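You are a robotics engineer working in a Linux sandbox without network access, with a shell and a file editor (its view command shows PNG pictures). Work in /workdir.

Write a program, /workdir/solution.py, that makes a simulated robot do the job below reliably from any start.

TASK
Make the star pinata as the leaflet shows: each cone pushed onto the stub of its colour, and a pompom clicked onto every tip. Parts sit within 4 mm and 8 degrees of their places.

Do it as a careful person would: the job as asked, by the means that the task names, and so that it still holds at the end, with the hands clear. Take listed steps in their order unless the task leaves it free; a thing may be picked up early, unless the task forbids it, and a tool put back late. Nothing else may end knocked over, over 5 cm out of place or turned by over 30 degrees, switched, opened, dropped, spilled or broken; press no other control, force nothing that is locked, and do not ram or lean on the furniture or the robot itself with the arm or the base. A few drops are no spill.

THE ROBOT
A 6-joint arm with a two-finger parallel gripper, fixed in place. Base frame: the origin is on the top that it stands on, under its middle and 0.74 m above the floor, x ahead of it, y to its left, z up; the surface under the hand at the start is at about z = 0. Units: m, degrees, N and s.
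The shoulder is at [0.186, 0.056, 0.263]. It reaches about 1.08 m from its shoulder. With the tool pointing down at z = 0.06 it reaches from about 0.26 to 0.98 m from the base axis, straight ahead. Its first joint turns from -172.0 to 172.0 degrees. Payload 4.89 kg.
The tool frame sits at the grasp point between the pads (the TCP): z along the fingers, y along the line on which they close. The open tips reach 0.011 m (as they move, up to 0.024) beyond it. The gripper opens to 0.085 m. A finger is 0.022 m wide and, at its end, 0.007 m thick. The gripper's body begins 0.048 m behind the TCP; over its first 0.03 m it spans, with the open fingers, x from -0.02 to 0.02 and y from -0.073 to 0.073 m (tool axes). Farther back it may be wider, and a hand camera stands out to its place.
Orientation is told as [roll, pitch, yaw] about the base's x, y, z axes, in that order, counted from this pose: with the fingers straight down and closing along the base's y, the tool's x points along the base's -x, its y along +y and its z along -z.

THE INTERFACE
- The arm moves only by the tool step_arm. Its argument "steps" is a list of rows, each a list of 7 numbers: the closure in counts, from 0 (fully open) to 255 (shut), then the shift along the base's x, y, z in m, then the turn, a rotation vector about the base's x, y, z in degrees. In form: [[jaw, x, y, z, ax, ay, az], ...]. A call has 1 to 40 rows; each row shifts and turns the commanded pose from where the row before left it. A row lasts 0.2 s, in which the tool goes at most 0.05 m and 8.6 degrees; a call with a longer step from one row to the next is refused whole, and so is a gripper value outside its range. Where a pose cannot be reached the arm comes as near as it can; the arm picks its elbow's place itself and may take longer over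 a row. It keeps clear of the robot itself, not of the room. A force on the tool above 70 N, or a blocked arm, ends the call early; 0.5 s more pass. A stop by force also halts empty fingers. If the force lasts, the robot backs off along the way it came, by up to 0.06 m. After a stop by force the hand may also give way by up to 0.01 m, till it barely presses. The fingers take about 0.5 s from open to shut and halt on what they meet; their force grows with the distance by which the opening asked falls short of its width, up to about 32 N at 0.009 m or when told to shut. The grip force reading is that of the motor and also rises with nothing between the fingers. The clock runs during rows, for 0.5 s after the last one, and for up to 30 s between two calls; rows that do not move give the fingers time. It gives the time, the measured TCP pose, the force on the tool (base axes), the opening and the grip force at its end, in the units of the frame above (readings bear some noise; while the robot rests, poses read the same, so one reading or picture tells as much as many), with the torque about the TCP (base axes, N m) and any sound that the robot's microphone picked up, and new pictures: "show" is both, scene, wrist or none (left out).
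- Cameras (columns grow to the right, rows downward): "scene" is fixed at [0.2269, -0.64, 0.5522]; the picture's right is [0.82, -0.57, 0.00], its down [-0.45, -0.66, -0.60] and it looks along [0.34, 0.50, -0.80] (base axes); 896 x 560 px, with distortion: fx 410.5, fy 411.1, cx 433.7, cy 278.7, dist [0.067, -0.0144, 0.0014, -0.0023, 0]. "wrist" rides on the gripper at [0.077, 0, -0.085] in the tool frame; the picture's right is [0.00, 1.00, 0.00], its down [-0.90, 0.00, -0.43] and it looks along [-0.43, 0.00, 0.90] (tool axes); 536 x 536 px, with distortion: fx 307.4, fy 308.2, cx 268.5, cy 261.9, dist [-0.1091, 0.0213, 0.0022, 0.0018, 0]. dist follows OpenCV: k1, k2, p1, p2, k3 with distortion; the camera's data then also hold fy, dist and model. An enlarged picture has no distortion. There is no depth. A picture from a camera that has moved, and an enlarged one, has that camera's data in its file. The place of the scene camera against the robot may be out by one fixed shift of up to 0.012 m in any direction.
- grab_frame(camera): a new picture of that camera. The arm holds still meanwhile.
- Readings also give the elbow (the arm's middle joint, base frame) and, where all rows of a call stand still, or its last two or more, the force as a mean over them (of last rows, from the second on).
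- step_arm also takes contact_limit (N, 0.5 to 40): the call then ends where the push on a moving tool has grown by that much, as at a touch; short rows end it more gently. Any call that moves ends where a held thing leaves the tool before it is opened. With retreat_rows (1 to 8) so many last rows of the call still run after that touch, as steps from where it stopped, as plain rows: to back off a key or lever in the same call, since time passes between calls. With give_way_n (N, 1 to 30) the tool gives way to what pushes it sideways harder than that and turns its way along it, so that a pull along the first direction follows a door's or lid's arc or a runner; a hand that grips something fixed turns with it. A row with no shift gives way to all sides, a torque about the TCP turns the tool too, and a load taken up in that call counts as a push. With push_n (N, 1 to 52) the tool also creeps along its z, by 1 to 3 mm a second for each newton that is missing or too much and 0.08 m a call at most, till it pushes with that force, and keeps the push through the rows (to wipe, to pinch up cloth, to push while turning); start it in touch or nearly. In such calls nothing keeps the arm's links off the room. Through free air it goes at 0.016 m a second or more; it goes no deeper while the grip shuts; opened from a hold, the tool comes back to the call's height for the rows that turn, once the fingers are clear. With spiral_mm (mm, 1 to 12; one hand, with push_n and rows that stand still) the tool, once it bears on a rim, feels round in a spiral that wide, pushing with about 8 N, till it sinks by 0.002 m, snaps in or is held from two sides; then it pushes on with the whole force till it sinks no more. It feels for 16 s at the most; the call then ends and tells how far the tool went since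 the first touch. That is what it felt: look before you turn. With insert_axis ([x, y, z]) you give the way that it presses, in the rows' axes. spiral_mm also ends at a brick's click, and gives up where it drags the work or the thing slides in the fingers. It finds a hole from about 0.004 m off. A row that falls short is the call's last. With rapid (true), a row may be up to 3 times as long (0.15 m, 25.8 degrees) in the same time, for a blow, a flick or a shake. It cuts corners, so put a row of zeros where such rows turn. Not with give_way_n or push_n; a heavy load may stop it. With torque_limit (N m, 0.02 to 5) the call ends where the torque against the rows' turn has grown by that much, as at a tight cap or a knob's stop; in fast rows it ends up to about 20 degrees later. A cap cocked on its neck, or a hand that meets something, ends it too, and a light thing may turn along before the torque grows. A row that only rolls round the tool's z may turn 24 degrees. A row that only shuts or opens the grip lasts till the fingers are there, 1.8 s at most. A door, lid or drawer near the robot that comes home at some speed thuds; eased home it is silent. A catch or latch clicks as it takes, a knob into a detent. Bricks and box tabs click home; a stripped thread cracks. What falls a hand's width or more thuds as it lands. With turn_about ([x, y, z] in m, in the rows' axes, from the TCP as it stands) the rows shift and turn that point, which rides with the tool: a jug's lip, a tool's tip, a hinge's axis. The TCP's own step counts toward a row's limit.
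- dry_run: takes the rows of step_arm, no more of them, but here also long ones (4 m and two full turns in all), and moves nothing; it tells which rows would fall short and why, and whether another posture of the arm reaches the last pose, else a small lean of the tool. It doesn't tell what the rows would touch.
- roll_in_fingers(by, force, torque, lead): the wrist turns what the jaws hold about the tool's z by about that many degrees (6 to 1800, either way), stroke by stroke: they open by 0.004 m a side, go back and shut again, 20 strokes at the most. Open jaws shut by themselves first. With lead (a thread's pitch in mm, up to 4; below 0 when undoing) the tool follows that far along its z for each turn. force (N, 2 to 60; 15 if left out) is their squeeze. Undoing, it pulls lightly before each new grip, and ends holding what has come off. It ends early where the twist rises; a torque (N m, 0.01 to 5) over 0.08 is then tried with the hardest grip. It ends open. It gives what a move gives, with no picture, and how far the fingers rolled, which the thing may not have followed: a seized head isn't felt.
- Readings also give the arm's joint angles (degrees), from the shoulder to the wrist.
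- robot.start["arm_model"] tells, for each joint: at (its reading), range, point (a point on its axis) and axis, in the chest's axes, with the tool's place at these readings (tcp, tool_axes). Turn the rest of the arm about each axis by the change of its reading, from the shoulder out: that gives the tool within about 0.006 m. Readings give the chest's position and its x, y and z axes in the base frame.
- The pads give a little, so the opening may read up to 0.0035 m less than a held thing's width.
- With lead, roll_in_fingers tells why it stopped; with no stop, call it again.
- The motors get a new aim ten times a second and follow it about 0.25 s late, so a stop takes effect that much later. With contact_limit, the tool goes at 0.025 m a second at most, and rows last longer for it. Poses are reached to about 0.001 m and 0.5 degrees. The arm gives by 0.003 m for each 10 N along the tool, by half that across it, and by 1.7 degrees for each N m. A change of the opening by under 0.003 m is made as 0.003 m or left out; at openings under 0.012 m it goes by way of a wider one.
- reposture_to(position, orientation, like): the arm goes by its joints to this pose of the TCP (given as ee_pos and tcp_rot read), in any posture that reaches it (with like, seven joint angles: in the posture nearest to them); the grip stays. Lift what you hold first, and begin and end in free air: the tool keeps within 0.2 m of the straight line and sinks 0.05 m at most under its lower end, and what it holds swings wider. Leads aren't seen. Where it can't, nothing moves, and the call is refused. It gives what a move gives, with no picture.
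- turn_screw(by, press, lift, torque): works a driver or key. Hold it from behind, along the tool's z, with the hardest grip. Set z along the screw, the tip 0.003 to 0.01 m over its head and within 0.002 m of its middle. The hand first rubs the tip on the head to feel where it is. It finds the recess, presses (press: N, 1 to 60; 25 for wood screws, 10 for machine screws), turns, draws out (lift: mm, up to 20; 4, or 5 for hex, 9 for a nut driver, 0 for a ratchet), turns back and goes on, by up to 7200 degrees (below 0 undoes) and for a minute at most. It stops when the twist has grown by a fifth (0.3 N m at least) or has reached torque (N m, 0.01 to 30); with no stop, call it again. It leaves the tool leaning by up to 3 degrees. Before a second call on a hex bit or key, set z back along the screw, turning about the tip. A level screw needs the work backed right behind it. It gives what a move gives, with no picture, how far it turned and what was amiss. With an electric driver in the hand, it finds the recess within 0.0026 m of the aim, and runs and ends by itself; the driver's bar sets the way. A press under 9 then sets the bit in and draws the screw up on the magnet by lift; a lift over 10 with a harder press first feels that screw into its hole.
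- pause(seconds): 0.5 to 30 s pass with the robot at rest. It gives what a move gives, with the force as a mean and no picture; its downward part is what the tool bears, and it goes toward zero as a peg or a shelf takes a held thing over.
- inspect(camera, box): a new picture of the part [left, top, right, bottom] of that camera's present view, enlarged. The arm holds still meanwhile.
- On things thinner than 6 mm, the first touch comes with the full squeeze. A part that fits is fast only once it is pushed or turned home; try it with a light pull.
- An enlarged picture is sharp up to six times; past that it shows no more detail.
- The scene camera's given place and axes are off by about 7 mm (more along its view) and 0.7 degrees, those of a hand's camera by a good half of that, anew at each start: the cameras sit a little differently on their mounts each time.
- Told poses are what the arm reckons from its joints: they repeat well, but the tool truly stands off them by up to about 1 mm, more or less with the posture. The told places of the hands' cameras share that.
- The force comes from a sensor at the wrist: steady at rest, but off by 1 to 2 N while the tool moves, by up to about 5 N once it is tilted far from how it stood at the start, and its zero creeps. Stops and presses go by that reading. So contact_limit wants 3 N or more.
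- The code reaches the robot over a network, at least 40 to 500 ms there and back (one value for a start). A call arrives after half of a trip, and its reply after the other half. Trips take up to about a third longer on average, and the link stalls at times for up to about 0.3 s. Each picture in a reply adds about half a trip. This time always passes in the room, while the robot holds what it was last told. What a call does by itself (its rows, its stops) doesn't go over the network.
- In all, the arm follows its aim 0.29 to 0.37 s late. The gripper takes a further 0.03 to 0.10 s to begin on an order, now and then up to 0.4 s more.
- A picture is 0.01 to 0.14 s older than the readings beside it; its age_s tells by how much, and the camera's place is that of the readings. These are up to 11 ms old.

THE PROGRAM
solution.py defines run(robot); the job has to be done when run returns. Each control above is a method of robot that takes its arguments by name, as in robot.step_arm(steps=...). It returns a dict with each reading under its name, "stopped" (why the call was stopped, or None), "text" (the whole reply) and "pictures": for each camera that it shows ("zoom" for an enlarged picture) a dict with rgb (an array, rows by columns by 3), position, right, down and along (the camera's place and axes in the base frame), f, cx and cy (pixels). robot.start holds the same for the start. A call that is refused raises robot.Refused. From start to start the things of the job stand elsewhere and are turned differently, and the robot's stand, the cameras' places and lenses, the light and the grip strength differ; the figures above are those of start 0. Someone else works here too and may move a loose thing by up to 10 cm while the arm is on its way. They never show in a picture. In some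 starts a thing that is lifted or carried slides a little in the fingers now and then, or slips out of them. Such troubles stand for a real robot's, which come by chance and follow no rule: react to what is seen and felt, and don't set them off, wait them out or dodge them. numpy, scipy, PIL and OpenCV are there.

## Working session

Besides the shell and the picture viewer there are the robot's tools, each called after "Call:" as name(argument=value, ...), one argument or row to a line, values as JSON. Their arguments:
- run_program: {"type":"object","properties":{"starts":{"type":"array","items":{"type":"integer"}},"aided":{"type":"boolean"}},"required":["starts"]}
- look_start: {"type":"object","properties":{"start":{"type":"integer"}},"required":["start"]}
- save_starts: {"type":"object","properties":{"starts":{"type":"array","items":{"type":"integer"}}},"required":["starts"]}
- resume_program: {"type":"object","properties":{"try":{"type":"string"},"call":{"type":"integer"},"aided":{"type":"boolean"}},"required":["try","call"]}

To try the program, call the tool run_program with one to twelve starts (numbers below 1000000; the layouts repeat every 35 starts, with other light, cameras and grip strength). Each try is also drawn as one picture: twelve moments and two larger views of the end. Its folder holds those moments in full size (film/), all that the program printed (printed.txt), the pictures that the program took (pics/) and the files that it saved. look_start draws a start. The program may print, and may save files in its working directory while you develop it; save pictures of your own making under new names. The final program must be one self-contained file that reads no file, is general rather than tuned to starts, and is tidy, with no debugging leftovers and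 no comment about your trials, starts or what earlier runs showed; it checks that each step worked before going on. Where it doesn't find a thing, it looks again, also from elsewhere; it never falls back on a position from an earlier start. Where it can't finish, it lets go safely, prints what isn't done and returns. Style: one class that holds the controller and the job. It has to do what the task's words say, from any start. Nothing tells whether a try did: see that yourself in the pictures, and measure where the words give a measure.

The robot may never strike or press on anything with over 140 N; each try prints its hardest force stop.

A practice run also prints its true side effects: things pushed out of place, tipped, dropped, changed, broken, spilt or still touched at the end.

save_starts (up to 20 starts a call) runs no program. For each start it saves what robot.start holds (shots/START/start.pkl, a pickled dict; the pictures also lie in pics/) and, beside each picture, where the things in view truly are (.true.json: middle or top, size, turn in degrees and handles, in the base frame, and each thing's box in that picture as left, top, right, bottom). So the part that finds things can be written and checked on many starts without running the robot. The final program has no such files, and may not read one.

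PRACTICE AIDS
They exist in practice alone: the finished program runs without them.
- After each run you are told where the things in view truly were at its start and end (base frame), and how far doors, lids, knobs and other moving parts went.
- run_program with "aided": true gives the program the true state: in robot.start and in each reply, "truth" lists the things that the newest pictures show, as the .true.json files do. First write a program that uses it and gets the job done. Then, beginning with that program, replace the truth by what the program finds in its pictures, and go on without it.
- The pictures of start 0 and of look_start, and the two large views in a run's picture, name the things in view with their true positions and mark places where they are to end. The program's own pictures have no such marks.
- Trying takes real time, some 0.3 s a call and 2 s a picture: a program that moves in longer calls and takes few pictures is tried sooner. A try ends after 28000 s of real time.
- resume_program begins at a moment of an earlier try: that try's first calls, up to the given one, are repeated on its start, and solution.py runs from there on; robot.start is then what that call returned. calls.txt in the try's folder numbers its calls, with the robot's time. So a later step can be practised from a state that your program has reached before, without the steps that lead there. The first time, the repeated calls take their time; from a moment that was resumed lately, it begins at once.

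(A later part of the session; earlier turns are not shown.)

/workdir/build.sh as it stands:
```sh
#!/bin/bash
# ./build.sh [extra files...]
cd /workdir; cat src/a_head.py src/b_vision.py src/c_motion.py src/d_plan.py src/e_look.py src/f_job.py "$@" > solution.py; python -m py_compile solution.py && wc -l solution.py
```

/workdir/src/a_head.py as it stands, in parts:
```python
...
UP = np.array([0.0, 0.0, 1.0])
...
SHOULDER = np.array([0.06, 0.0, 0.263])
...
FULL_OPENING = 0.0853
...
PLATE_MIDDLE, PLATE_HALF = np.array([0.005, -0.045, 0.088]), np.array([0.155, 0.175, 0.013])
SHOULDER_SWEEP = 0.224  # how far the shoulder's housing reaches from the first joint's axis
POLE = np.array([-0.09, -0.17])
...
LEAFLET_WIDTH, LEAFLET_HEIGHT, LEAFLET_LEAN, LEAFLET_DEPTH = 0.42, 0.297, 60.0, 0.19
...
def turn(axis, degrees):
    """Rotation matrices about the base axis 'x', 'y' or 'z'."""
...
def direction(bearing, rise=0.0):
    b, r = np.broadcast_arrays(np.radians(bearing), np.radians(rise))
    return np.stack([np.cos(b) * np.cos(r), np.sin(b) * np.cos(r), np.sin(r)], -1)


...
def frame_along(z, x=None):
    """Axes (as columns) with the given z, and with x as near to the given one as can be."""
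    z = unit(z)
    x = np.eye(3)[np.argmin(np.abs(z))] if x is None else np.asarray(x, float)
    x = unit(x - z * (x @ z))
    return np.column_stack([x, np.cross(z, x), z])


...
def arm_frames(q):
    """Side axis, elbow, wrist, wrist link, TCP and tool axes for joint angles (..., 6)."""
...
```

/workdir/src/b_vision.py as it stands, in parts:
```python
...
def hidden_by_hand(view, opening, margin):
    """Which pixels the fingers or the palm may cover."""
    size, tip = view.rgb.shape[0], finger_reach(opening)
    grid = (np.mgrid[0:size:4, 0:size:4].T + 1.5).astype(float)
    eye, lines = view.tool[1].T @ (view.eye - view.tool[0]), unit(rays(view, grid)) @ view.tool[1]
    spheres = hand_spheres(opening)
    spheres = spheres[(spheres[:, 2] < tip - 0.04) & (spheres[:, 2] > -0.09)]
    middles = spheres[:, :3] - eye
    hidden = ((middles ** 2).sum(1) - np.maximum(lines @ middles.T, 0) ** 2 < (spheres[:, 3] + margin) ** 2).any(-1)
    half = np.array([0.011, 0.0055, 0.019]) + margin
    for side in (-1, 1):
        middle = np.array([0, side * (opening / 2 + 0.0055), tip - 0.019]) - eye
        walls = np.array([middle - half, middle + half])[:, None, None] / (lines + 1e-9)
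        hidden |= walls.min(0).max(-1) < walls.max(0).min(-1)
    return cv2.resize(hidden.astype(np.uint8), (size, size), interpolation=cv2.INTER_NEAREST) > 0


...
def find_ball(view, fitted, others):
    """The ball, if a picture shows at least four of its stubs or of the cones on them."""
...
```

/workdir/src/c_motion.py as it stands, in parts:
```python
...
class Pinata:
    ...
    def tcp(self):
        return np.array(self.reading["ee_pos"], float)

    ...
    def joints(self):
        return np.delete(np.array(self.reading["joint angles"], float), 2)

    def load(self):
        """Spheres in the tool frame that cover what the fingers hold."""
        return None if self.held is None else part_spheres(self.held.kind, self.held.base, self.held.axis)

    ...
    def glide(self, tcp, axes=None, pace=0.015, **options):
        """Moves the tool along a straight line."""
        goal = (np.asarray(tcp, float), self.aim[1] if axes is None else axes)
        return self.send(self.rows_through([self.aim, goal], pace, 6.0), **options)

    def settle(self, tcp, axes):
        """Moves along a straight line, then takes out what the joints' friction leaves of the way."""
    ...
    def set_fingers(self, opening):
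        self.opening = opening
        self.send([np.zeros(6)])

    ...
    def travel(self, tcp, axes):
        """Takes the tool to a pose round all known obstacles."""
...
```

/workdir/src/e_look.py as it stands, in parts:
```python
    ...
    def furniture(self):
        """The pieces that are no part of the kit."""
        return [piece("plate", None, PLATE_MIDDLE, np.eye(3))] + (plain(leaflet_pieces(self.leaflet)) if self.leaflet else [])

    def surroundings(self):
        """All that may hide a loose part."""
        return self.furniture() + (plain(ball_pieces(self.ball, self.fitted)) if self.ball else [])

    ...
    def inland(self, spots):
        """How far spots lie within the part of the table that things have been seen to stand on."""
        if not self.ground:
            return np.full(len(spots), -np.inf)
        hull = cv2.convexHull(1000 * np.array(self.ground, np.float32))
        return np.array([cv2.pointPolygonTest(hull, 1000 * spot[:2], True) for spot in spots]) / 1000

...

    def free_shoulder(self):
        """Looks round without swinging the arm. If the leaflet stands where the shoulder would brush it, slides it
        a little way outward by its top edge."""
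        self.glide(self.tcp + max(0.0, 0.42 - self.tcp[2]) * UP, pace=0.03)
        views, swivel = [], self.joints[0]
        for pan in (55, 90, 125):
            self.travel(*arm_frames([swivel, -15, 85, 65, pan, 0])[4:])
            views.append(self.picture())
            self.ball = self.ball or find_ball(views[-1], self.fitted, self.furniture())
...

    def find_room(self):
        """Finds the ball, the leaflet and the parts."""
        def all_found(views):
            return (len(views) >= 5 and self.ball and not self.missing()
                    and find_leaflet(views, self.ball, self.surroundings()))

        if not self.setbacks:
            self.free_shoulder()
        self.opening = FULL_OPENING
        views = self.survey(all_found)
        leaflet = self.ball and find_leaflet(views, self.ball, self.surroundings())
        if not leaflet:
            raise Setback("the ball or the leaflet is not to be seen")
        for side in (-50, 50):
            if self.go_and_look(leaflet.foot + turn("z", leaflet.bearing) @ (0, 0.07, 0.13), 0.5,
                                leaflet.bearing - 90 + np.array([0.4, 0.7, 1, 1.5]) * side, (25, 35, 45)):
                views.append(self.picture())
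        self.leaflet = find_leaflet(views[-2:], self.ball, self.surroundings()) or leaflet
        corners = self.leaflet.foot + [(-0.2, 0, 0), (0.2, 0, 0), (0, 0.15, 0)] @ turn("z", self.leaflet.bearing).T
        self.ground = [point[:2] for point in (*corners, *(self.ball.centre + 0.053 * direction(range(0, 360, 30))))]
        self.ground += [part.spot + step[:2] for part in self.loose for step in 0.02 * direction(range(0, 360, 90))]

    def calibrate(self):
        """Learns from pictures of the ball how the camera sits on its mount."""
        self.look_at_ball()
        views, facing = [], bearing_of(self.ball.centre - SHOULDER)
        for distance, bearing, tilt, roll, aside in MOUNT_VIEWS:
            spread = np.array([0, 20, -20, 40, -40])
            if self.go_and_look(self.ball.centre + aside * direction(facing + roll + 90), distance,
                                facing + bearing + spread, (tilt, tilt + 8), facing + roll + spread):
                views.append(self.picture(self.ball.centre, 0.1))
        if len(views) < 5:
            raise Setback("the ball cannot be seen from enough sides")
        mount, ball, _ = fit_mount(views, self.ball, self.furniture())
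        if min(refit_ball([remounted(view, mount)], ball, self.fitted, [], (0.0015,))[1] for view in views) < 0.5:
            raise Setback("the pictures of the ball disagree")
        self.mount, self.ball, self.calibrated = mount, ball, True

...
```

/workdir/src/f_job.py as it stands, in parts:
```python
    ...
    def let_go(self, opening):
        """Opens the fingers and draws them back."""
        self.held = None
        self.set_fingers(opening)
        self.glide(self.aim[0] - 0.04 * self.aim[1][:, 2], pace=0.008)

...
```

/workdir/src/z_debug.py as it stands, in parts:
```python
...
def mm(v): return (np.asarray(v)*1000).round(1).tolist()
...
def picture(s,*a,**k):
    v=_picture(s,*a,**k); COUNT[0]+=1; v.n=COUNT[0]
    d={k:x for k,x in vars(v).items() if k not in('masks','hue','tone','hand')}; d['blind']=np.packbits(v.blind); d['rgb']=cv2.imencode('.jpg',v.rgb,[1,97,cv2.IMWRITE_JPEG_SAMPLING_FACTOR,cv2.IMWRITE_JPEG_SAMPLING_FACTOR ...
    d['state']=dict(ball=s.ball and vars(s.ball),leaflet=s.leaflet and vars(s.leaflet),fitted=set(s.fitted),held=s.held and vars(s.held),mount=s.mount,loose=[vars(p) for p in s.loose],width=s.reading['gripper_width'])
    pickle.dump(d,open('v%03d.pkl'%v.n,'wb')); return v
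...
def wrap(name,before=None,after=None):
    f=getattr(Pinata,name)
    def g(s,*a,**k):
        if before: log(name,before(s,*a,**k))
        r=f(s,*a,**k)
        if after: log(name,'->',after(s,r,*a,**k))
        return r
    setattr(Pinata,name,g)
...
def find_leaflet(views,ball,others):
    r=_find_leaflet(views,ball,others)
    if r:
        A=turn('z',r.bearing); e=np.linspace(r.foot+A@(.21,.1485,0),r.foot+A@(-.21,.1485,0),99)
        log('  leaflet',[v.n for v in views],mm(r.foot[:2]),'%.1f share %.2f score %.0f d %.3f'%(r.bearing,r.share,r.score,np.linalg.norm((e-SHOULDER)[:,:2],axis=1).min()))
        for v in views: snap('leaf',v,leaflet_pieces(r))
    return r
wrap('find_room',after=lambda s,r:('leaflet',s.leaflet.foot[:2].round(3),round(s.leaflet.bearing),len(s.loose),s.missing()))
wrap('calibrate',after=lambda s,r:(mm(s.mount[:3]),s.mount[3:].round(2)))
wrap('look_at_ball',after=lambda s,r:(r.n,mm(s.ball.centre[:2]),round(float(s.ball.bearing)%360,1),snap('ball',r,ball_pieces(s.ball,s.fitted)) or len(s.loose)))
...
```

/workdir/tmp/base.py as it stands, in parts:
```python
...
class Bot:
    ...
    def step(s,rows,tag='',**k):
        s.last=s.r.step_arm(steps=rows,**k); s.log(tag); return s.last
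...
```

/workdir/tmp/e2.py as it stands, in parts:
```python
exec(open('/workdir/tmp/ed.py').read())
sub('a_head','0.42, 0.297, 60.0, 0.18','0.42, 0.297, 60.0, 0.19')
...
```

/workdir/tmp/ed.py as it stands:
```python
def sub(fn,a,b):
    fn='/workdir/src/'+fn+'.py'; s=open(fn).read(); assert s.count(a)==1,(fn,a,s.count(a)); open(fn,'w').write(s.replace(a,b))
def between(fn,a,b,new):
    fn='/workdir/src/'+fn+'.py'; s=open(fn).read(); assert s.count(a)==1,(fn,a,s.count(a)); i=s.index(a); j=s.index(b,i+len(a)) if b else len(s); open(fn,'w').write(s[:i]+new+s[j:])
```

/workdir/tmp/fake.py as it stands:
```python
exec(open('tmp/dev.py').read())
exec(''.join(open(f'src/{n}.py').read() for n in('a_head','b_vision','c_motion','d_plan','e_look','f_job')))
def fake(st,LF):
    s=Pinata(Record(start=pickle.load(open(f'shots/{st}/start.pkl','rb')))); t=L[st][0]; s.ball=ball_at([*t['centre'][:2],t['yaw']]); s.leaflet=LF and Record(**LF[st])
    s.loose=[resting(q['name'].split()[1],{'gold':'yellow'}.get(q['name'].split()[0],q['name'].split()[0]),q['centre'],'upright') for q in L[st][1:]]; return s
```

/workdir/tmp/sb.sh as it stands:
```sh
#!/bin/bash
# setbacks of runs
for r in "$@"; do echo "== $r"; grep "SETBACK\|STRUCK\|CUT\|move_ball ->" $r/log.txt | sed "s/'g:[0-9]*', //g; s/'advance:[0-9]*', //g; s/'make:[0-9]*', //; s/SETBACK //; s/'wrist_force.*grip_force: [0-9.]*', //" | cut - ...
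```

View /workdir/tmp/a.png

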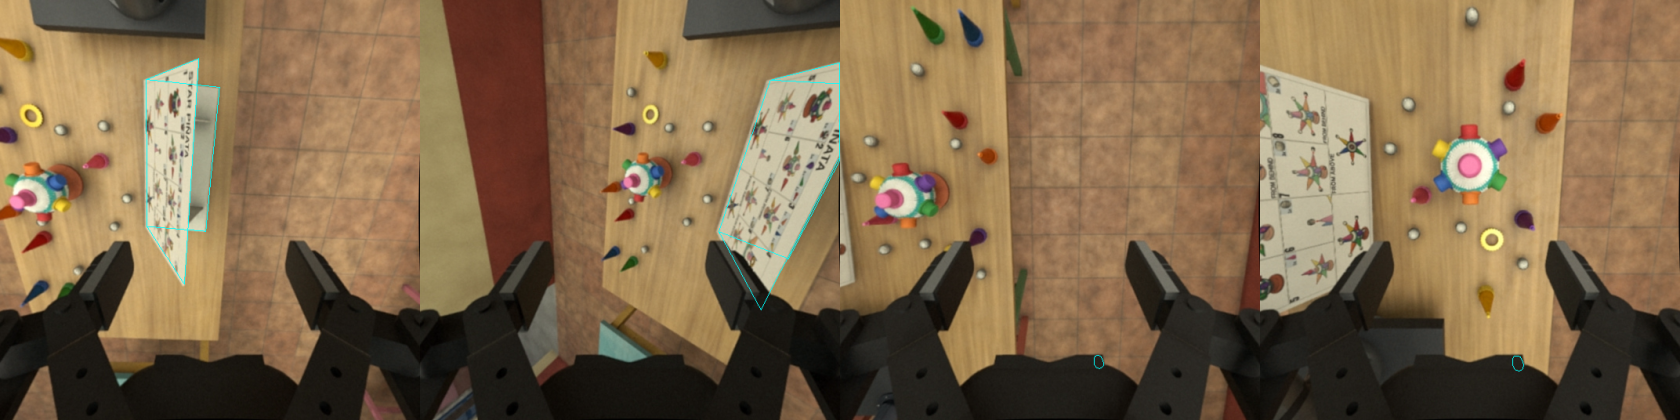

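```bash
cd /workdir && cat > tmp/e3.py <<'E'
exec(open('/workdir/tmp/ed.py').read())
sub('b_vision','''    half = np.array([0.011, 0.0055, 0.019]) + margin
''','''    hidden |= -lines[..., 0] > 1.5 * lines[..., 2]
    half = np.array([0.011, 0.0055, 0.019]) + margin
''')
between('e_look','''    def free_shoulder(self):''','''    def find_room(self):''','''    def look_round(self):
        """Looks for the leaflet without swinging the arm round, as the shoulder might brush it."""
        self.glide(self.tcp + max(0.0, 0.42 - self.tcp[2]) * UP, pace=0.03)
        views, swivel = [], self.joints[0]
        for pan in (55, 90, 125):
            self.travel(*arm_frames([swivel, -15, 85, 65, pan, 0])[4:])
            views.append(self.picture())
            self.ball = self.ball or find_ball(views[-1], self.fitted, self.furniture())
        return self.ball and find_leaflet(views, self.ball, self.surroundings())

    def ease_aside(self, leaflet):
        """Slides the leaflet by its top edge just out of the shoulder's sweep, by 0.04 m at the most."""
        board = turn("z", leaflet.bearing) @ frame_along(direction(90, LEAFLET_LEAN), (1, 0, 0))
        edge = leaflet.foot + LEAFLET_HEIGHT * board[:, 2]
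        side = np.sign((edge - SHOULDER) @ board[:, 0])
        outward = side * board[:, 0]
        for share in np.linspace(0, 1, 6):
            twist = turn("z", -7 * side * share)
            far_corner = edge + (LEAFLET_WIDTH / 2 + 0.03 * share) * outward
            if np.linalg.norm(far_corner - LEAFLET_WIDTH * twist @ outward - SHOULDER) > SHOULDER_SWEEP:
                break
        if not share:
            return
        axes = frame_along(-board[:, 2], -outward)
        self.leaflet, self.opening = leaflet, 0.05
        try:
            self.travel(edge - 0.07 * axes[:, 2], axes)
            self.settle(edge, axes)
            self.set_fingers(0.0)
            self.glide(far_corner - LEAFLET_WIDTH / 2 * twist @ outward, twist @ axes, pace=0.003, contact_limit=25.0)
        finally:
            self.leaflet = None
            self.let_go(0.05)
            self.glide(self.aim[0] + 0.1 * UP)

''')
sub('e_look','''        if not self.setbacks:
            self.free_shoulder()
        self.opening = FULL_OPENING
''','''        leaflet = not self.setbacks and self.look_round()
        if leaflet and leaflet.share > 0.45:
            self.ease_aside(leaflet)
        self.opening = FULL_OPENING
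''')
sub('a_head','SHOULDER_SWEEP = 0.224','SHOULDER_SWEEP = 0.226')
between('e_look','''        self.ground = [point[:2]''','''    def calibrate''','''        self.ground = [point[:2] for point in (*corners, *(self.ball.centre + 0.053 * direction(range(0, 360, 30))))]
        for part in sorted(self.loose, key=lambda part: np.linalg.norm(part.base - self.ball.centre)):
            if part.posture == "upright" and self.inland([part.spot])[0] > -0.25:
                self.ground += [part.spot + step[:2] for step in 0.02 * direction(range(0, 360, 90))]

''')
sub('z_debug',"wrap('calibrate'","wrap('ease_aside',after=lambda s,r,l:mm(s.tcp))\nwrap('calibrate'")
E
python tmp/e3.py; cat > tmp/t5.py <<'E'
exec(open('tmp/fake.py').read())
LF=pickle.load(open('tmp/leaflets.pkl','rb'))
for st in range(35):
    if LF[st] is None: continue
    self=fake(st,LF); corners = self.leaflet.foot + [(-0.2, 0, 0), (0.2, 0, 0), (0, 0.15, 0)] @ turn("z", self.leaflet.bearing).T
    self.ground = [point[:2] for point in (*corners, *(self.ball.centre + 0.053 * direction(range(0, 360, 30))))]; w=0
    for part in sorted(self.loose, key=lambda part: np.linalg.norm(part.base - self.ball.centre)):
        w=min(w,self.inland([part.spot])[0]); self.ground += [part.spot + step[:2] for step in 0.02 * direction(range(0, 360, 90))]
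    print(st,round(w,2),end=' | ')
E
python tmp/t5.py; ./build.sh src/z_debug.py
```

```text
0 -0.14 | 1 -0.16 | 3 -0.16 | 4 -0.15 | 5 -0.12 | 6 -0.16 | 7 -0.13 | 8 -0.15 | 9 -0.12 | 10 -0.17 | 11 -0.21 | 12 -0.14 | 13 -0.19 | 14 -0.16 | 15 -0.17 | 16 -0.19 | 17 -0.21 | 18 -0.17 | 19 -0.15 | 20 -0.16 | 21 -0.15 | 22 -0.19 | 24 -0.23 | 25 -0.13 | 26 -0.15 | 27 -0.2 | 28 -0.15 | 29 -0.16 | 30 -0.13 | 31 -0.12 | 32 -0.16 | 33 -0.16 | 34 -0.17 | 1729 solution.py
```

Call:
run_program(
  starts=[44,40,42,43,45,46],
)

```text
start 44: the program ran to its end; ended at 1300 s after 937 calls; force stops 0; side effects: none; picture: runs/026_start44/film.png
truly, at the start (base frame, m): pinata ball middle [0.534, -0.27, 0.092], turned -176.0 degrees; red cone middle [0.476, -0.476, 0.05], turned -122.0 degrees; yellow cone middle [0.363, -0.213, 0.05], turned -33.0 degrees; blue cone middle [0.744, -0.364, 0.05], turned -5.0 degrees; orange cone middle [0.228, -0.479, 0.05], turned -47.0 degrees; green cone middle [0.668, -0.388, 0.05], turned -25.0 degrees; purple cone middle [0.245, -0.321, 0.05], turned 158.0 degrees; pink cone middle [0.521, -0.395, 0.05], turned -136.0 degrees; gold rosette middle [0.257, -0.249, 0.005], turned -94.0 degrees; white pompom middle [0.351, -0.48, 0.013], turned 63.0 degrees; white pompom middle [0.392, -0.297, 0.013], turned 158.0 degrees; white pompom middle [0.153, -0.402, 0.013], turned 102.0 degrees; white pompom middle [0.6, -0.132, 0.013], turned -35.0 degrees; white pompom middle [0.872, -0.42, 0.013], turned -88.0 degrees; white pompom middle [0.774, -0.144, 0.013], turned -30.0 degrees; white pompom middle [0.649, -0.2, 0.013], turned 56.0 degrees
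truly, at the end (base frame, m): pinata ball middle [0.537, -0.277, 0.092], turned -176.0 degrees; red cone middle [0.432, -0.285, 0.117], turned 72.0 degrees; yellow cone middle [0.492, -0.372, 0.117], turned 157.0 degrees; blue cone middle [0.597, -0.364, 0.117], turned -134.0 degrees; orange cone middle [0.642, -0.269, 0.117], turned 119.0 degrees; green cone middle [0.583, -0.182, 0.117], turned -26.0 degrees; purple cone middle [0.479, -0.19, 0.117], turned -157.0 degrees; pink cone middle [0.538, -0.278, 0.213], turned -124.0 degrees; gold rosette middle [0.538, -0.278, 0.159], turned -65.0 degrees; white pompom middle [0.381, -0.289, 0.124], turned 98.0 degrees; white pompom middle [0.627, -0.406, 0.124], turned 36.0 degrees; white pompom middle [0.538, -0.278, 0.264], turned 153.0 degrees; white pompom middle [0.693, -0.265, 0.125], turned 100.0 degrees; white pompom middle [0.606, -0.136, 0.123], turned -26.0 degrees; white pompom middle [0.451, -0.146, 0.123], turned -146.0 degrees; white pompom middle [0.47, -0.418, 0.125], turned 145.0 degrees
fitted 15 clicked 7 setbacks 0 pics 157 cpu 35

start 40: the program ran to its end; ended at 1348 s after 979 calls; force stops 0; side effects: none; picture: runs/026_start40/film.png
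truly, at the start (base frame, m): pinata ball middle [0.509, -0.278, 0.092], turned 1.0 degrees; red cone middle [0.696, -0.375, 0.05], turned -133.0 degrees; yellow cone middle [0.178, -0.318, 0.05], turned 144.0 degrees; blue cone middle [0.896, -0.427, 0.05], turned -102.0 degrees; orange cone middle [0.603, -0.45, 0.05], turned -83.0 degrees; green cone middle [0.901, -0.331, 0.05], turned -9.0 degrees; purple cone middle [0.38, -0.409, 0.05], turned -166.0 degrees; pink cone middle [0.439, -0.161, 0.05], turned -31.0 degrees; gold rosette middle [0.326, -0.332, 0.005], turned 94.0 degrees; white pompom middle [0.359, -0.255, 0.013], turned 164.0 degrees; white pompom middle [0.264, -0.41, 0.013], turned 153.0 degrees; white pompom middle [0.343, -0.138, 0.013], turned -161.0 degrees; white pompom middle [0.644, -0.14, 0.013], turned 115.0 degrees; white pompom middle [0.818, -0.282, 0.013], turned -63.0 degrees; white pompom middle [0.636, -0.365, 0.013], turned -21.0 degrees; white pompom middle [0.548, -0.093, 0.013], turned -87.0 degrees
truly, at the end (base frame, m): pinata ball middle [0.512, -0.27, 0.092], turned 1.0 degrees; red cone middle [0.618, -0.268, 0.117], turned -5.0 degrees; yellow cone middle [0.562, -0.178, 0.117], turned 143.0 degrees; blue cone middle [0.457, -0.18, 0.117], turned 15.0 degrees; orange cone middle [0.407, -0.273, 0.117], turned 87.0 degrees; green cone middle [0.462, -0.362, 0.117], turned -49.0 degrees; purple cone middle [0.566, -0.361, 0.117], turned 47.0 degrees; pink cone middle [0.512, -0.27, 0.213], turned -41.0 degrees; gold rosette middle [0.512, -0.27, 0.159], turned 115.0 degrees; white pompom middle [0.43, -0.137, 0.123], turned -147.0 degrees; white pompom middle [0.355, -0.274, 0.123], turned -92.0 degrees; white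 pompom middle [0.437, -0.408, 0.124], turned -14.0 degrees; white pompom middle [0.669, -0.267, 0.123], turned -83.0 degrees; white pompom middle [0.512, -0.27, 0.264], turned -84.0 degrees; white pompom middle [0.591, -0.406, 0.124], turned 41.0 degrees; white pompom middle [0.587, -0.133, 0.125], turned 158.0 degrees
fitted 15 clicked 7 setbacks 7 pics 177 cpu 45

start 42: the program ran to its end; ended at 3832 s after 2710 calls; force stops 0; side effects: none; picture: runs/026_start42/film.png
truly, at the start (base frame, m): pinata ball middle [0.644, -0.414, 0.092], turned -173.0 degrees; red cone middle [0.874, -0.407, 0.05], turned 58.0 degrees; yellow cone middle [0.5, -0.3, 0.05], turned -96.0 degrees; blue cone middle [1.011, -0.299, 0.05], turned 137.0 degrees; orange cone middle [0.444, -0.386, 0.05], turned 40.0 degrees; green cone middle [0.971, -0.383, 0.05], turned 23.0 degrees; purple cone middle [0.362, -0.261, 0.05], turned -22.0 degrees; pink cone middle [0.792, -0.392, 0.05], turned 78.0 degrees; gold rosette middle [0.254, -0.525, 0.005], turned -141.0 degrees; white pompom middle [0.264, -0.254, 0.013], turned -126.0 degrees; white pompom middle [0.335, -0.454, 0.013], turned 105.0 degrees; white pompom middle [0.107, -0.308, 0.013], turned 2.0 degrees; white pompom middle [0.761, -0.286, 0.013], turned -64.0 degrees; white pompom middle [0.808, -0.494, 0.013], turned 60.0 degrees; white pompom middle [0.99, -0.479, 0.013], turned -31.0 degrees; white pompom middle [0.839, -0.223, 0.013], turned 51.0 degrees
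truly, at the end (base frame, m): pinata ball middle [0.592, -0.395, 0.092], turned -180.0 degrees; red cone middle [0.486, -0.397, 0.117], turned -46.0 degrees; yellow cone middle [0.54, -0.486, 0.117], turned 148.0 degrees; blue cone middle [0.645, -0.486, 0.117], turned -164.0 degrees; orange cone middle [0.697, -0.394, 0.117], turned -77.0 degrees; green cone middle [0.644, -0.304, 0.117], turned 148.0 degrees; purple cone middle [0.538, -0.304, 0.117], turned 31.0 degrees; pink cone middle [0.591, -0.395, 0.213], turned 79.0 degrees; gold rosette middle [0.591, -0.395, 0.159], turned -99.0 degrees; white pompom middle [0.669, -0.259, 0.125], turned -53.0 degrees; white pompom middle [0.591, -0.395, 0.264], turned 95.0 degrees; white pompom middle [0.512, -0.26, 0.123], turned -17.0 degrees; white pompom middle [0.515, -0.531, 0.125], turned -34.0 degrees; white pompom middle [0.435, -0.399, 0.124], turned -104.0 degrees; leaflet middle [0.574, -0.051, 0.133], turned -7.0 degrees
Not finished, as there is no room for the hand. Not done: pompom on blue, pompom on orange
fitted 13 clicked 5 setbacks 13 pics 556 cpu 154

start 43: the program ran to its end; ended at 1422 s after 926 calls; force stops 0; side effects: none; picture: runs/026_start43/film.png
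truly, at the start (base frame, m): pinata ball middle [0.548, -0.27, 0.092], turned -4.0 degrees; red cone middle [1.046, -0.188, 0.05], turned 152.0 degrees; yellow cone middle [0.287, -0.247, 0.05], turned -69.0 degrees; blue cone middle [0.769, -0.051, 0.05], turned -81.0 degrees; orange cone middle [0.382, -0.201, 0.05], turned -106.0 degrees; green cone middle [0.94, -0.386, 0.05], turned -58.0 degrees; purple cone middle [0.513, -0.133, 0.05], turned -127.0 degrees; pink cone middle [0.784, -0.316, 0.05], turned -5.0 degrees; gold rosette middle [0.42, -0.405, 0.005], turned 19.0 degrees; white pompom middle [0.252, -0.428, 0.013], turned -91.0 degrees; white pompom middle [0.274, -0.338, 0.013], turned -97.0 degrees; white pompom middle [0.291, -0.177, 0.013], turned -100.0 degrees; white pompom middle [0.678, -0.168, 0.013], turned 168.0 degrees; white pompom middle [0.829, -0.224, 0.013], turned -82.0 degrees; white pompom middle [0.685, -0.359, 0.013], turned -112.0 degrees; white pompom middle [0.954, 0.001, 0.013], turned 95.0 degrees
truly, at the end (base frame, m): pinata ball middle [0.548, -0.269, 0.092], turned -4.0 degrees; red cone middle [0.653, -0.276, 0.117], turned 98.0 degrees; yellow cone middle [0.607, -0.182, 0.117], turned -38.0 degrees; blue cone middle [0.501, -0.175, 0.117], turned -66.0 degrees; orange cone middle [0.443, -0.262, 0.117], turned 20.0 degrees; green cone middle [0.49, -0.358, 0.117], turned 147.0 degrees; purple cone middle [0.594, -0.364, 0.117], turned 14.0 degrees; pink cone middle [0.548, -0.269, 0.213], turned -15.0 degrees; gold rosette middle [0.549, -0.269, 0.159], turned 38.0 degrees; white pompom middle [0.548, -0.269, 0.264], turned -51.0 degrees; white pompom middle [0.617, -0.41, 0.123], turned 32.0 degrees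; white pompom middle [0.392, -0.258, 0.124], turned -82.0 degrees; white pompom middle [0.637, -0.14, 0.124], turned -31.0 degrees; white pompom middle [0.705, -0.279, 0.123], turned -22.0 degrees; white pompom middle [0.463, -0.401, 0.123], turned -26.0 degrees; white pompom middle [0.478, -0.129, 0.123], turned -179.0 degrees
fitted 15 clicked 7 setbacks 0 pics 157 cpu 34

start 45: the program ran to its end; ended at 442 s after 259 calls; force stops 1, the hardest at 70 N; side effects: none; picture: runs/026_start45/film.png
truly, at the start (base frame, m): pinata ball middle [0.767, -0.249, 0.092], turned -164.0 degrees; red cone middle [1.055, -0.17, 0.05], turned 78.0 degrees; yellow cone middle [0.477, -0.183, 0.05], turned 144.0 degrees; blue cone middle [0.585, -0.262, 0.05], turned 4.0 degrees; orange cone middle [0.284, -0.493, 0.05], turned -40.0 degrees; green cone middle [0.604, -0.176, 0.05], turned -143.0 degrees; purple cone middle [0.257, -0.228, 0.05], turned 73.0 degrees; pink cone middle [1.053, -0.318, 0.05], turned -34.0 degrees; gold rosette middle [0.309, -0.396, 0.005], turned -51.0 degrees; white pompom middle [0.566, -0.413, 0.013], turned 55.0 degrees; white pompom middle [0.093, -0.428, 0.013], turned -176.0 degrees; white pompom middle [0.509, -0.448, 0.013], turned 49.0 degrees; white pompom middle [0.669, -0.403, 0.013], turned 139.0 degrees; white pompom middle [0.629, -0.512, 0.013], turned -28.0 degrees; white pompom middle [0.958, -0.375, 0.013], turned 137.0 degrees; white pompom middle [0.75, -0.371, 0.013], turned -21.0 degrees
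truly, at the end (base frame, m): pinata ball middle [0.9, -0.136, 0.092], turned -160.0 degrees; red cone middle [1.055, -0.17, 0.05], turned 78.0 degrees; yellow cone middle [0.477, -0.183, 0.05], turned 144.0 degrees; blue cone middle [0.585, -0.262, 0.05], turned 4.0 degrees; orange cone middle [0.284, -0.493, 0.05], turned -40.0 degrees; green cone middle [0.838, -0.258, 0.014], turned -166.0 degrees; purple cone middle [0.257, -0.228, 0.05], turned 73.0 degrees; pink cone middle [1.053, -0.318, 0.05], turned -34.0 degrees; gold rosette middle [0.309, -0.396, 0.005], turned -51.0 degrees; white pompom middle [0.566, -0.413, 0.013], turned 55.0 degrees; white pompom middle [0.093, -0.428, 0.013], turned -176.0 degrees; white pompom middle [0.509, -0.448, 0.013], turned 49.0 degrees; white pompom middle [0.669, -0.403, 0.013], turned 139.0 degrees; white pompom middle [0.629, -0.512, 0.013], turned -28.0 degrees; white pompom middle [0.958, -0.375, 0.013], turned 137.0 degrees; white pompom middle [0.75, -0.371, 0.013], turned -21.0 degrees
Not finished, as the ball is not to be seen. Not done: cone on purple, cone on green, cone on red, cone on orange, cone on blue, cone on yellow, rosette on pink, cone on pink, pompom on pink, pompom on green, pompom on purple, pompom on red, pompom on yellow, pompom on blue, pompom on orange
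fitted 0 clicked 0 setbacks 11 pics 81 cpu 35

start 46: the program ran to its end; ended at 2038 s after 1223 calls; force stops 0; side effects: pn orange on the floor; picture: runs/026_start46/film.png
truly, at the start (base frame, m): pinata ball middle [0.327, -0.604, 0.092], turned -47.0 degrees; red cone middle [0.119, -0.294, 0.05], turned -21.0 degrees; yellow cone middle [0.496, -0.9, 0.05], turned 54.0 degrees; blue cone middle [0.325, -0.085, 0.05], turned 101.0 degrees; orange cone middle [0.307, -0.757, 0.05], turned 148.0 degrees; green cone middle [0.226, -0.388, 0.05], turned 24.0 degrees; purple cone middle [0.349, -0.873, 0.05], turned 33.0 degrees; pink cone middle [0.321, -0.337, 0.05], turned 92.0 degrees; gold rosette middle [0.25, -0.858, 0.005], turned -85.0 degrees; white pompom middle [0.265, -0.967, 0.013], turned -70.0 degrees; white pompom middle [0.531, -0.429, 0.013], turned 147.0 degrees; white pompom middle [0.477, -0.656, 0.013], turned -119.0 degrees; white pompom middle [0.408, -0.466, 0.013], turned 65.0 degrees; white pompom middle [0.332, -0.427, 0.013], turned -169.0 degrees; white pompom middle [0.447, -0.4, 0.013], turned -28.0 degrees; white pompom middle [0.462, -0.325, 0.013], turned -41.0 degrees
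truly, at the end (base frame, m): pinata ball middle [0.228, -0.684, 0.076], turned 24.0 degrees; red cone middle [0.338, -0.811, 0.013], turned 20.0 degrees; yellow cone middle [0.282, -0.763, 0.022], turned -131.0 degrees; blue cone middle [0.211, -0.79, 0.087], turned 9.0 degrees; orange cone middle [-0.064, 0.857, -0.727], turned -28.0 degrees; green cone middle [0.139, -0.624, 0.09], turned -123.0 degrees; purple cone middle [0.209, -0.59, 0.023], turned -154.0 degrees; pink cone middle [0.321, -0.337, 0.05], turned 92.0 degrees; gold rosette middle [0.25, -0.858, 0.005], turned -85.0 degrees; white pompom middle [0.265, -0.967, 0.013], turned -70.0 degrees; white pompom middle [0.531, -0.429, 0.013], turned 147.0 degrees; white pompom middle [0.477, -0.656, 0.013], turned -119.0 degrees; white pompom middle [0.408, -0.466, 0.013], turned 65.0 degrees; white pompom middle [0.332, -0.427, 0.013], turned -169.0 degrees; white pompom middle [0.447, -0.4, 0.013], turned -28.0 degrees; white pompom middle [0.462, -0.325, 0.013], turned -41.0 degrees
Not finished, as the ball is not to be seen. Not done: cone on orange, rosette on pink, cone on pink, pompom on pink, pompom on green, pompom on purple, pompom on red, pompom on yellow, pompom on blue, pompom on orange
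fitted 5 clicked 0 setbacks 30 pics 244 cpu 154
```

```bash
cd /workdir; tmp/sb.sh runs/026_start40 runs/026_start45 | cut -c1-140; grep -v "^\[[0-9]*\]   leaf" runs/026_start45/log.txt | head -50 | cut -c1-200
```

```text
== runs/026_start40
[250] no cone can be reached ['fetch:1585', 'choose:1552']
[255] no cone can be reached ['fetch:1585', 'choose:1552']
[259] no cone can be reached ['fetch:1585', 'choose:1552']
[267] no cone can be reached ['fetch:1585', 'choose:1552']
[276] no cone can be reached ['fetch:1585', 'choose:1552']
[285] no cone can be reached ['fetch:1585', 'choose:1552']
[1026] the pompom is not where it was ['fetch:1590', 'pick:1287']
== runs/026_start45
[136] move_ball -> (True, [886.5, -150.3], 196)
[141] move_ball -> (False, [884.8, -149.7], 196)
[173] the camera cannot get a view ['fit:1422', 'measure_seat:1386', 'sight_poses:1378']
[204] the ball is not to be seen ['look_at_ball:1265']
[234] the ball is not to be seen ['look_at_ball:1265']
[261] the ball is not to be seen ['look_at_ball:1265']
[286] the ball is not to be seen ['look_at_ball:1265']
[317] the ball is not to be seen ['look_at_ball:1265']
[346] the ball is not to be seen ['look_at_ball:1265']
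[372] the ball is not to be seen ['look_at_ball:1265']
[404] the ball is not to be seen ['look_at_ball:1265']
[434] the ball is not to be seen ['look_at_ball:1265']
[437] CUT stopped in row 11: the force on the tool passed its limit at 70 N (the readings are from after the stop); the commanded pose is no
[437] the arm was stopped on its way ['set_down:1356', 'travel:986']
[439] CUT stopped in row 3: the force on the tool changed by as much as was asked; the commanded pose now lies on the row's line, as far alo
[0] ---- call 0 fitted 0 clicked 0
[14] ease_aside -> [226.4, -297.2, 601.4]
[14] survey [('cone', 'purple'), ('cone', 'green'), ('cone', 'red')]
[52] find_room -> ('leaflet', array([ 0.637, -0.072]), 1, 15, [])
[58] look_at_ball -> (12, [769.8, -256.0], 196.2, 15)
[97] calibrate -> ([-0.2, -4.0, -2.0], array([ 0.38, -0.05, -0.07]))
[105] look_at_ball -> (21, [766.5, -250.3], 196.4, 15)
[105] move_ball 
[136] move_ball -> (True, [886.5, -150.3], 196)
[136] ---- call 72 fitted 0 clicked 0
[141] look_at_ball -> (24, [884.8, -149.7], 196.4, 15)
[141] move_ball 
[141] move_ball -> (False, [884.8, -149.7], 196)
[155] pick ('cone', 'green', 'upright', [602.9, -175.9], 59)
[161]   refit 26 [0.6, -0.5] share 0.98 upright 0
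[173]   fit_piece green [27] shift [1.0, -0.1, 0.2] tilt 1.0 share 1.00
[173] pick -> (0.04, 9.0)
[173] fit ('cone', 'green')
[173] SETBACK the camera cannot get a view ['g:1677', 'fit:1422', 'measure_seat:1386', 'sight_poses:1378']
[173] ---- call 93 fitted 0 clicked 0
[179] survey [('cone', 'green')]
[190] survey [('cone', 'green')]
[204] SETBACK the ball is not to be seen ['advance:1670', 'advance:1565', 'g:1677', 'look_at_ball:1265']
[204] ---- call 111 fitted 0 clicked 0
[204] survey [('cone', 'green')]
[214] survey [('cone', 'green')]
[224] survey [('cone', 'green')]
[234] SETBACK the ball is not to be seen ['advance:1670', 'advance:1565', 'g:1677', 'look_at_ball:1265']
[234] ---- call 129 fitted 0 clicked 0
[234] survey [('cone', 'green')]
[243] survey [('cone', 'green')]
[252] survey [('cone', 'green')]
[261] SETBACK the ball is not to be seen ['advance:1670', 'advance:1565', 'g:1677', 'look_at_ball:1265']
[261] ---- call 147 fitted 0 clicked 0
[261] survey [('cone', 'green')]
[270] survey [('cone', 'green')]
[278] survey [('cone', 'green')]
[286] SETBACK the ball is not to be seen ['advance:1670', 'advance:1565', 'g:1677', 'look_at_ball:1265']
[286] ---- call 165 fitted 0 clicked 0
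[286] survey [('cone', 'green')]
[297] survey [('cone', 'green')]
[307] survey [('cone', 'green')]
[317] SETBACK the ball is not to be seen ['advance:1670', 'advance:1565', 'g:1677', 'look_at_ball:1265']
[317] ---- call 183 fitted 0 clicked 0
[317] survey [('cone', 'green')]
[327] survey [('cone', 'green')]
[336] survey [('cone', 'green')]
[346] SETBACK the ball is not to be seen ['advance:1670', 'advance:1565', 'g:1677', 'look_at_ball:1265']
[346] ---- call 201 fitted 0 clicked 0
[346] survey [('cone', 'green')]
```

View /workdir/runs/026_start45/film.png

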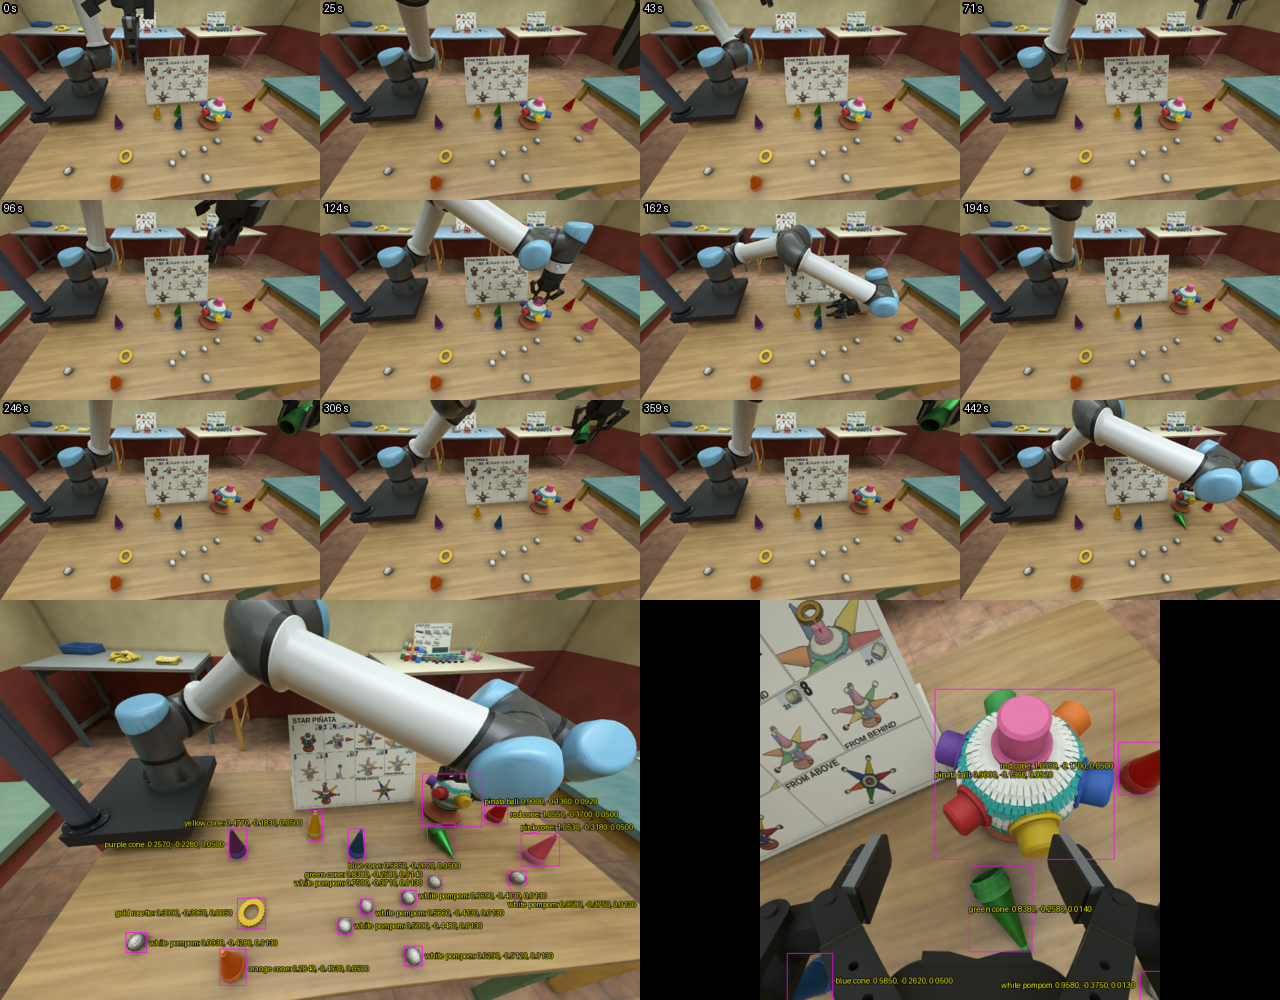

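```bash
cd /workdir && tmp/sb.sh runs/026_start46 | cut -c1-140 | head -60; grep -n "heard" runs/026_start46/log.txt | head
```

```text
== runs/026_start46
[124] move_ball -> (True, [347.4, -584.7], 323)
[186] the cone does not go on ['fetch:1595', 'fit:1443']
[231] the cone does not go on ['fit:1443']
[285] the cone does not go on ['fit:1443']
[336] move_ball -> (True, [365.8, -584.2], 324)
[469] the cone does not go on ['fetch:1595', 'fit:1443']
[741] the cone does not go on ['fetch:1595', 'fit:1443']
[792] the cone does not go on ['fit:1443']
[838] the cone does not go on ['fit:1443']
[894] move_ball -> (True, [348.7, -586.9], 323)
[969] the cone does not go on ['fetch:1595', 'fit:1443']
[1016] the cone does not go on ['fit:1443']
[1061] the cone does not go on ['fit:1443']
[1233] the cone does not go on ['fetch:1595', 'fit:1443']
[1278] the cone does not go on ['fit:1443']
[1293] CUT None ["out of reach, approached as far as the arm can: row 9 (row 9: the arm would meet the robot's body; short by 0.014 m and 0.
[1293] the arm was stopped on its way ['fit:1422', 'measure_seat:1387', 'travel:986']
[1374] the cone does not go on ['fetch:1595', 'fit:1443']
[1426] the cone does not go on ['fit:1443']
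[1451] CUT None ["out of reach, approached as far as the arm can: row 12 (row 12: the arm would meet the robot's body; short by 0.015 m and 
[1451] the arm was stopped on its way ['survey:1168', 'go_and_look:1109', 'travel:986']
[1495] there is no free way for the arm ['survey:1168', 'go_and_look:1109', 'travel:970']
[1542] the ball is not to be seen ['look_at_ball:1265']
[1611] there is no free way for the arm ['survey:1168', 'go_and_look:1109', 'travel:970']
[1646] there is no free way for the arm ['survey:1168', 'go_and_look:1109', 'travel:970']
[1672] the ball is not to be seen ['look_at_ball:1265']
[1731] there is no free way for the arm ['survey:1168', 'go_and_look:1109', 'travel:970']
[1780] the ball is not to be seen ['look_at_ball:1265']
[1814] CUT None ["out of reach, approached as far as the arm can: row 22 (row 22: the arm would meet the robot's body; short by 0.024 m and 
[1814] the arm was stopped on its way ['survey:1168', 'go_and_look:1109', 'travel:986']
[1827] there is no free way for the arm ['survey:1168', 'go_and_look:1109', 'travel:970']
[1866] there is no free way for the arm ['survey:1168', 'go_and_look:1109', 'travel:970']
[1893] the ball is not to be seen ['look_at_ball:1265']
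[1980] there is no free way for the arm ['survey:1168', 'go_and_look:1109', 'travel:970']
[2006] the ball is not to be seen ['look_at_ball:1265']
[2006] there is no spot to set the cone down ['run:1621', 'set_down:1354']
204:[1431] heard thud, thud
232:[2036] heard thud, thud
```

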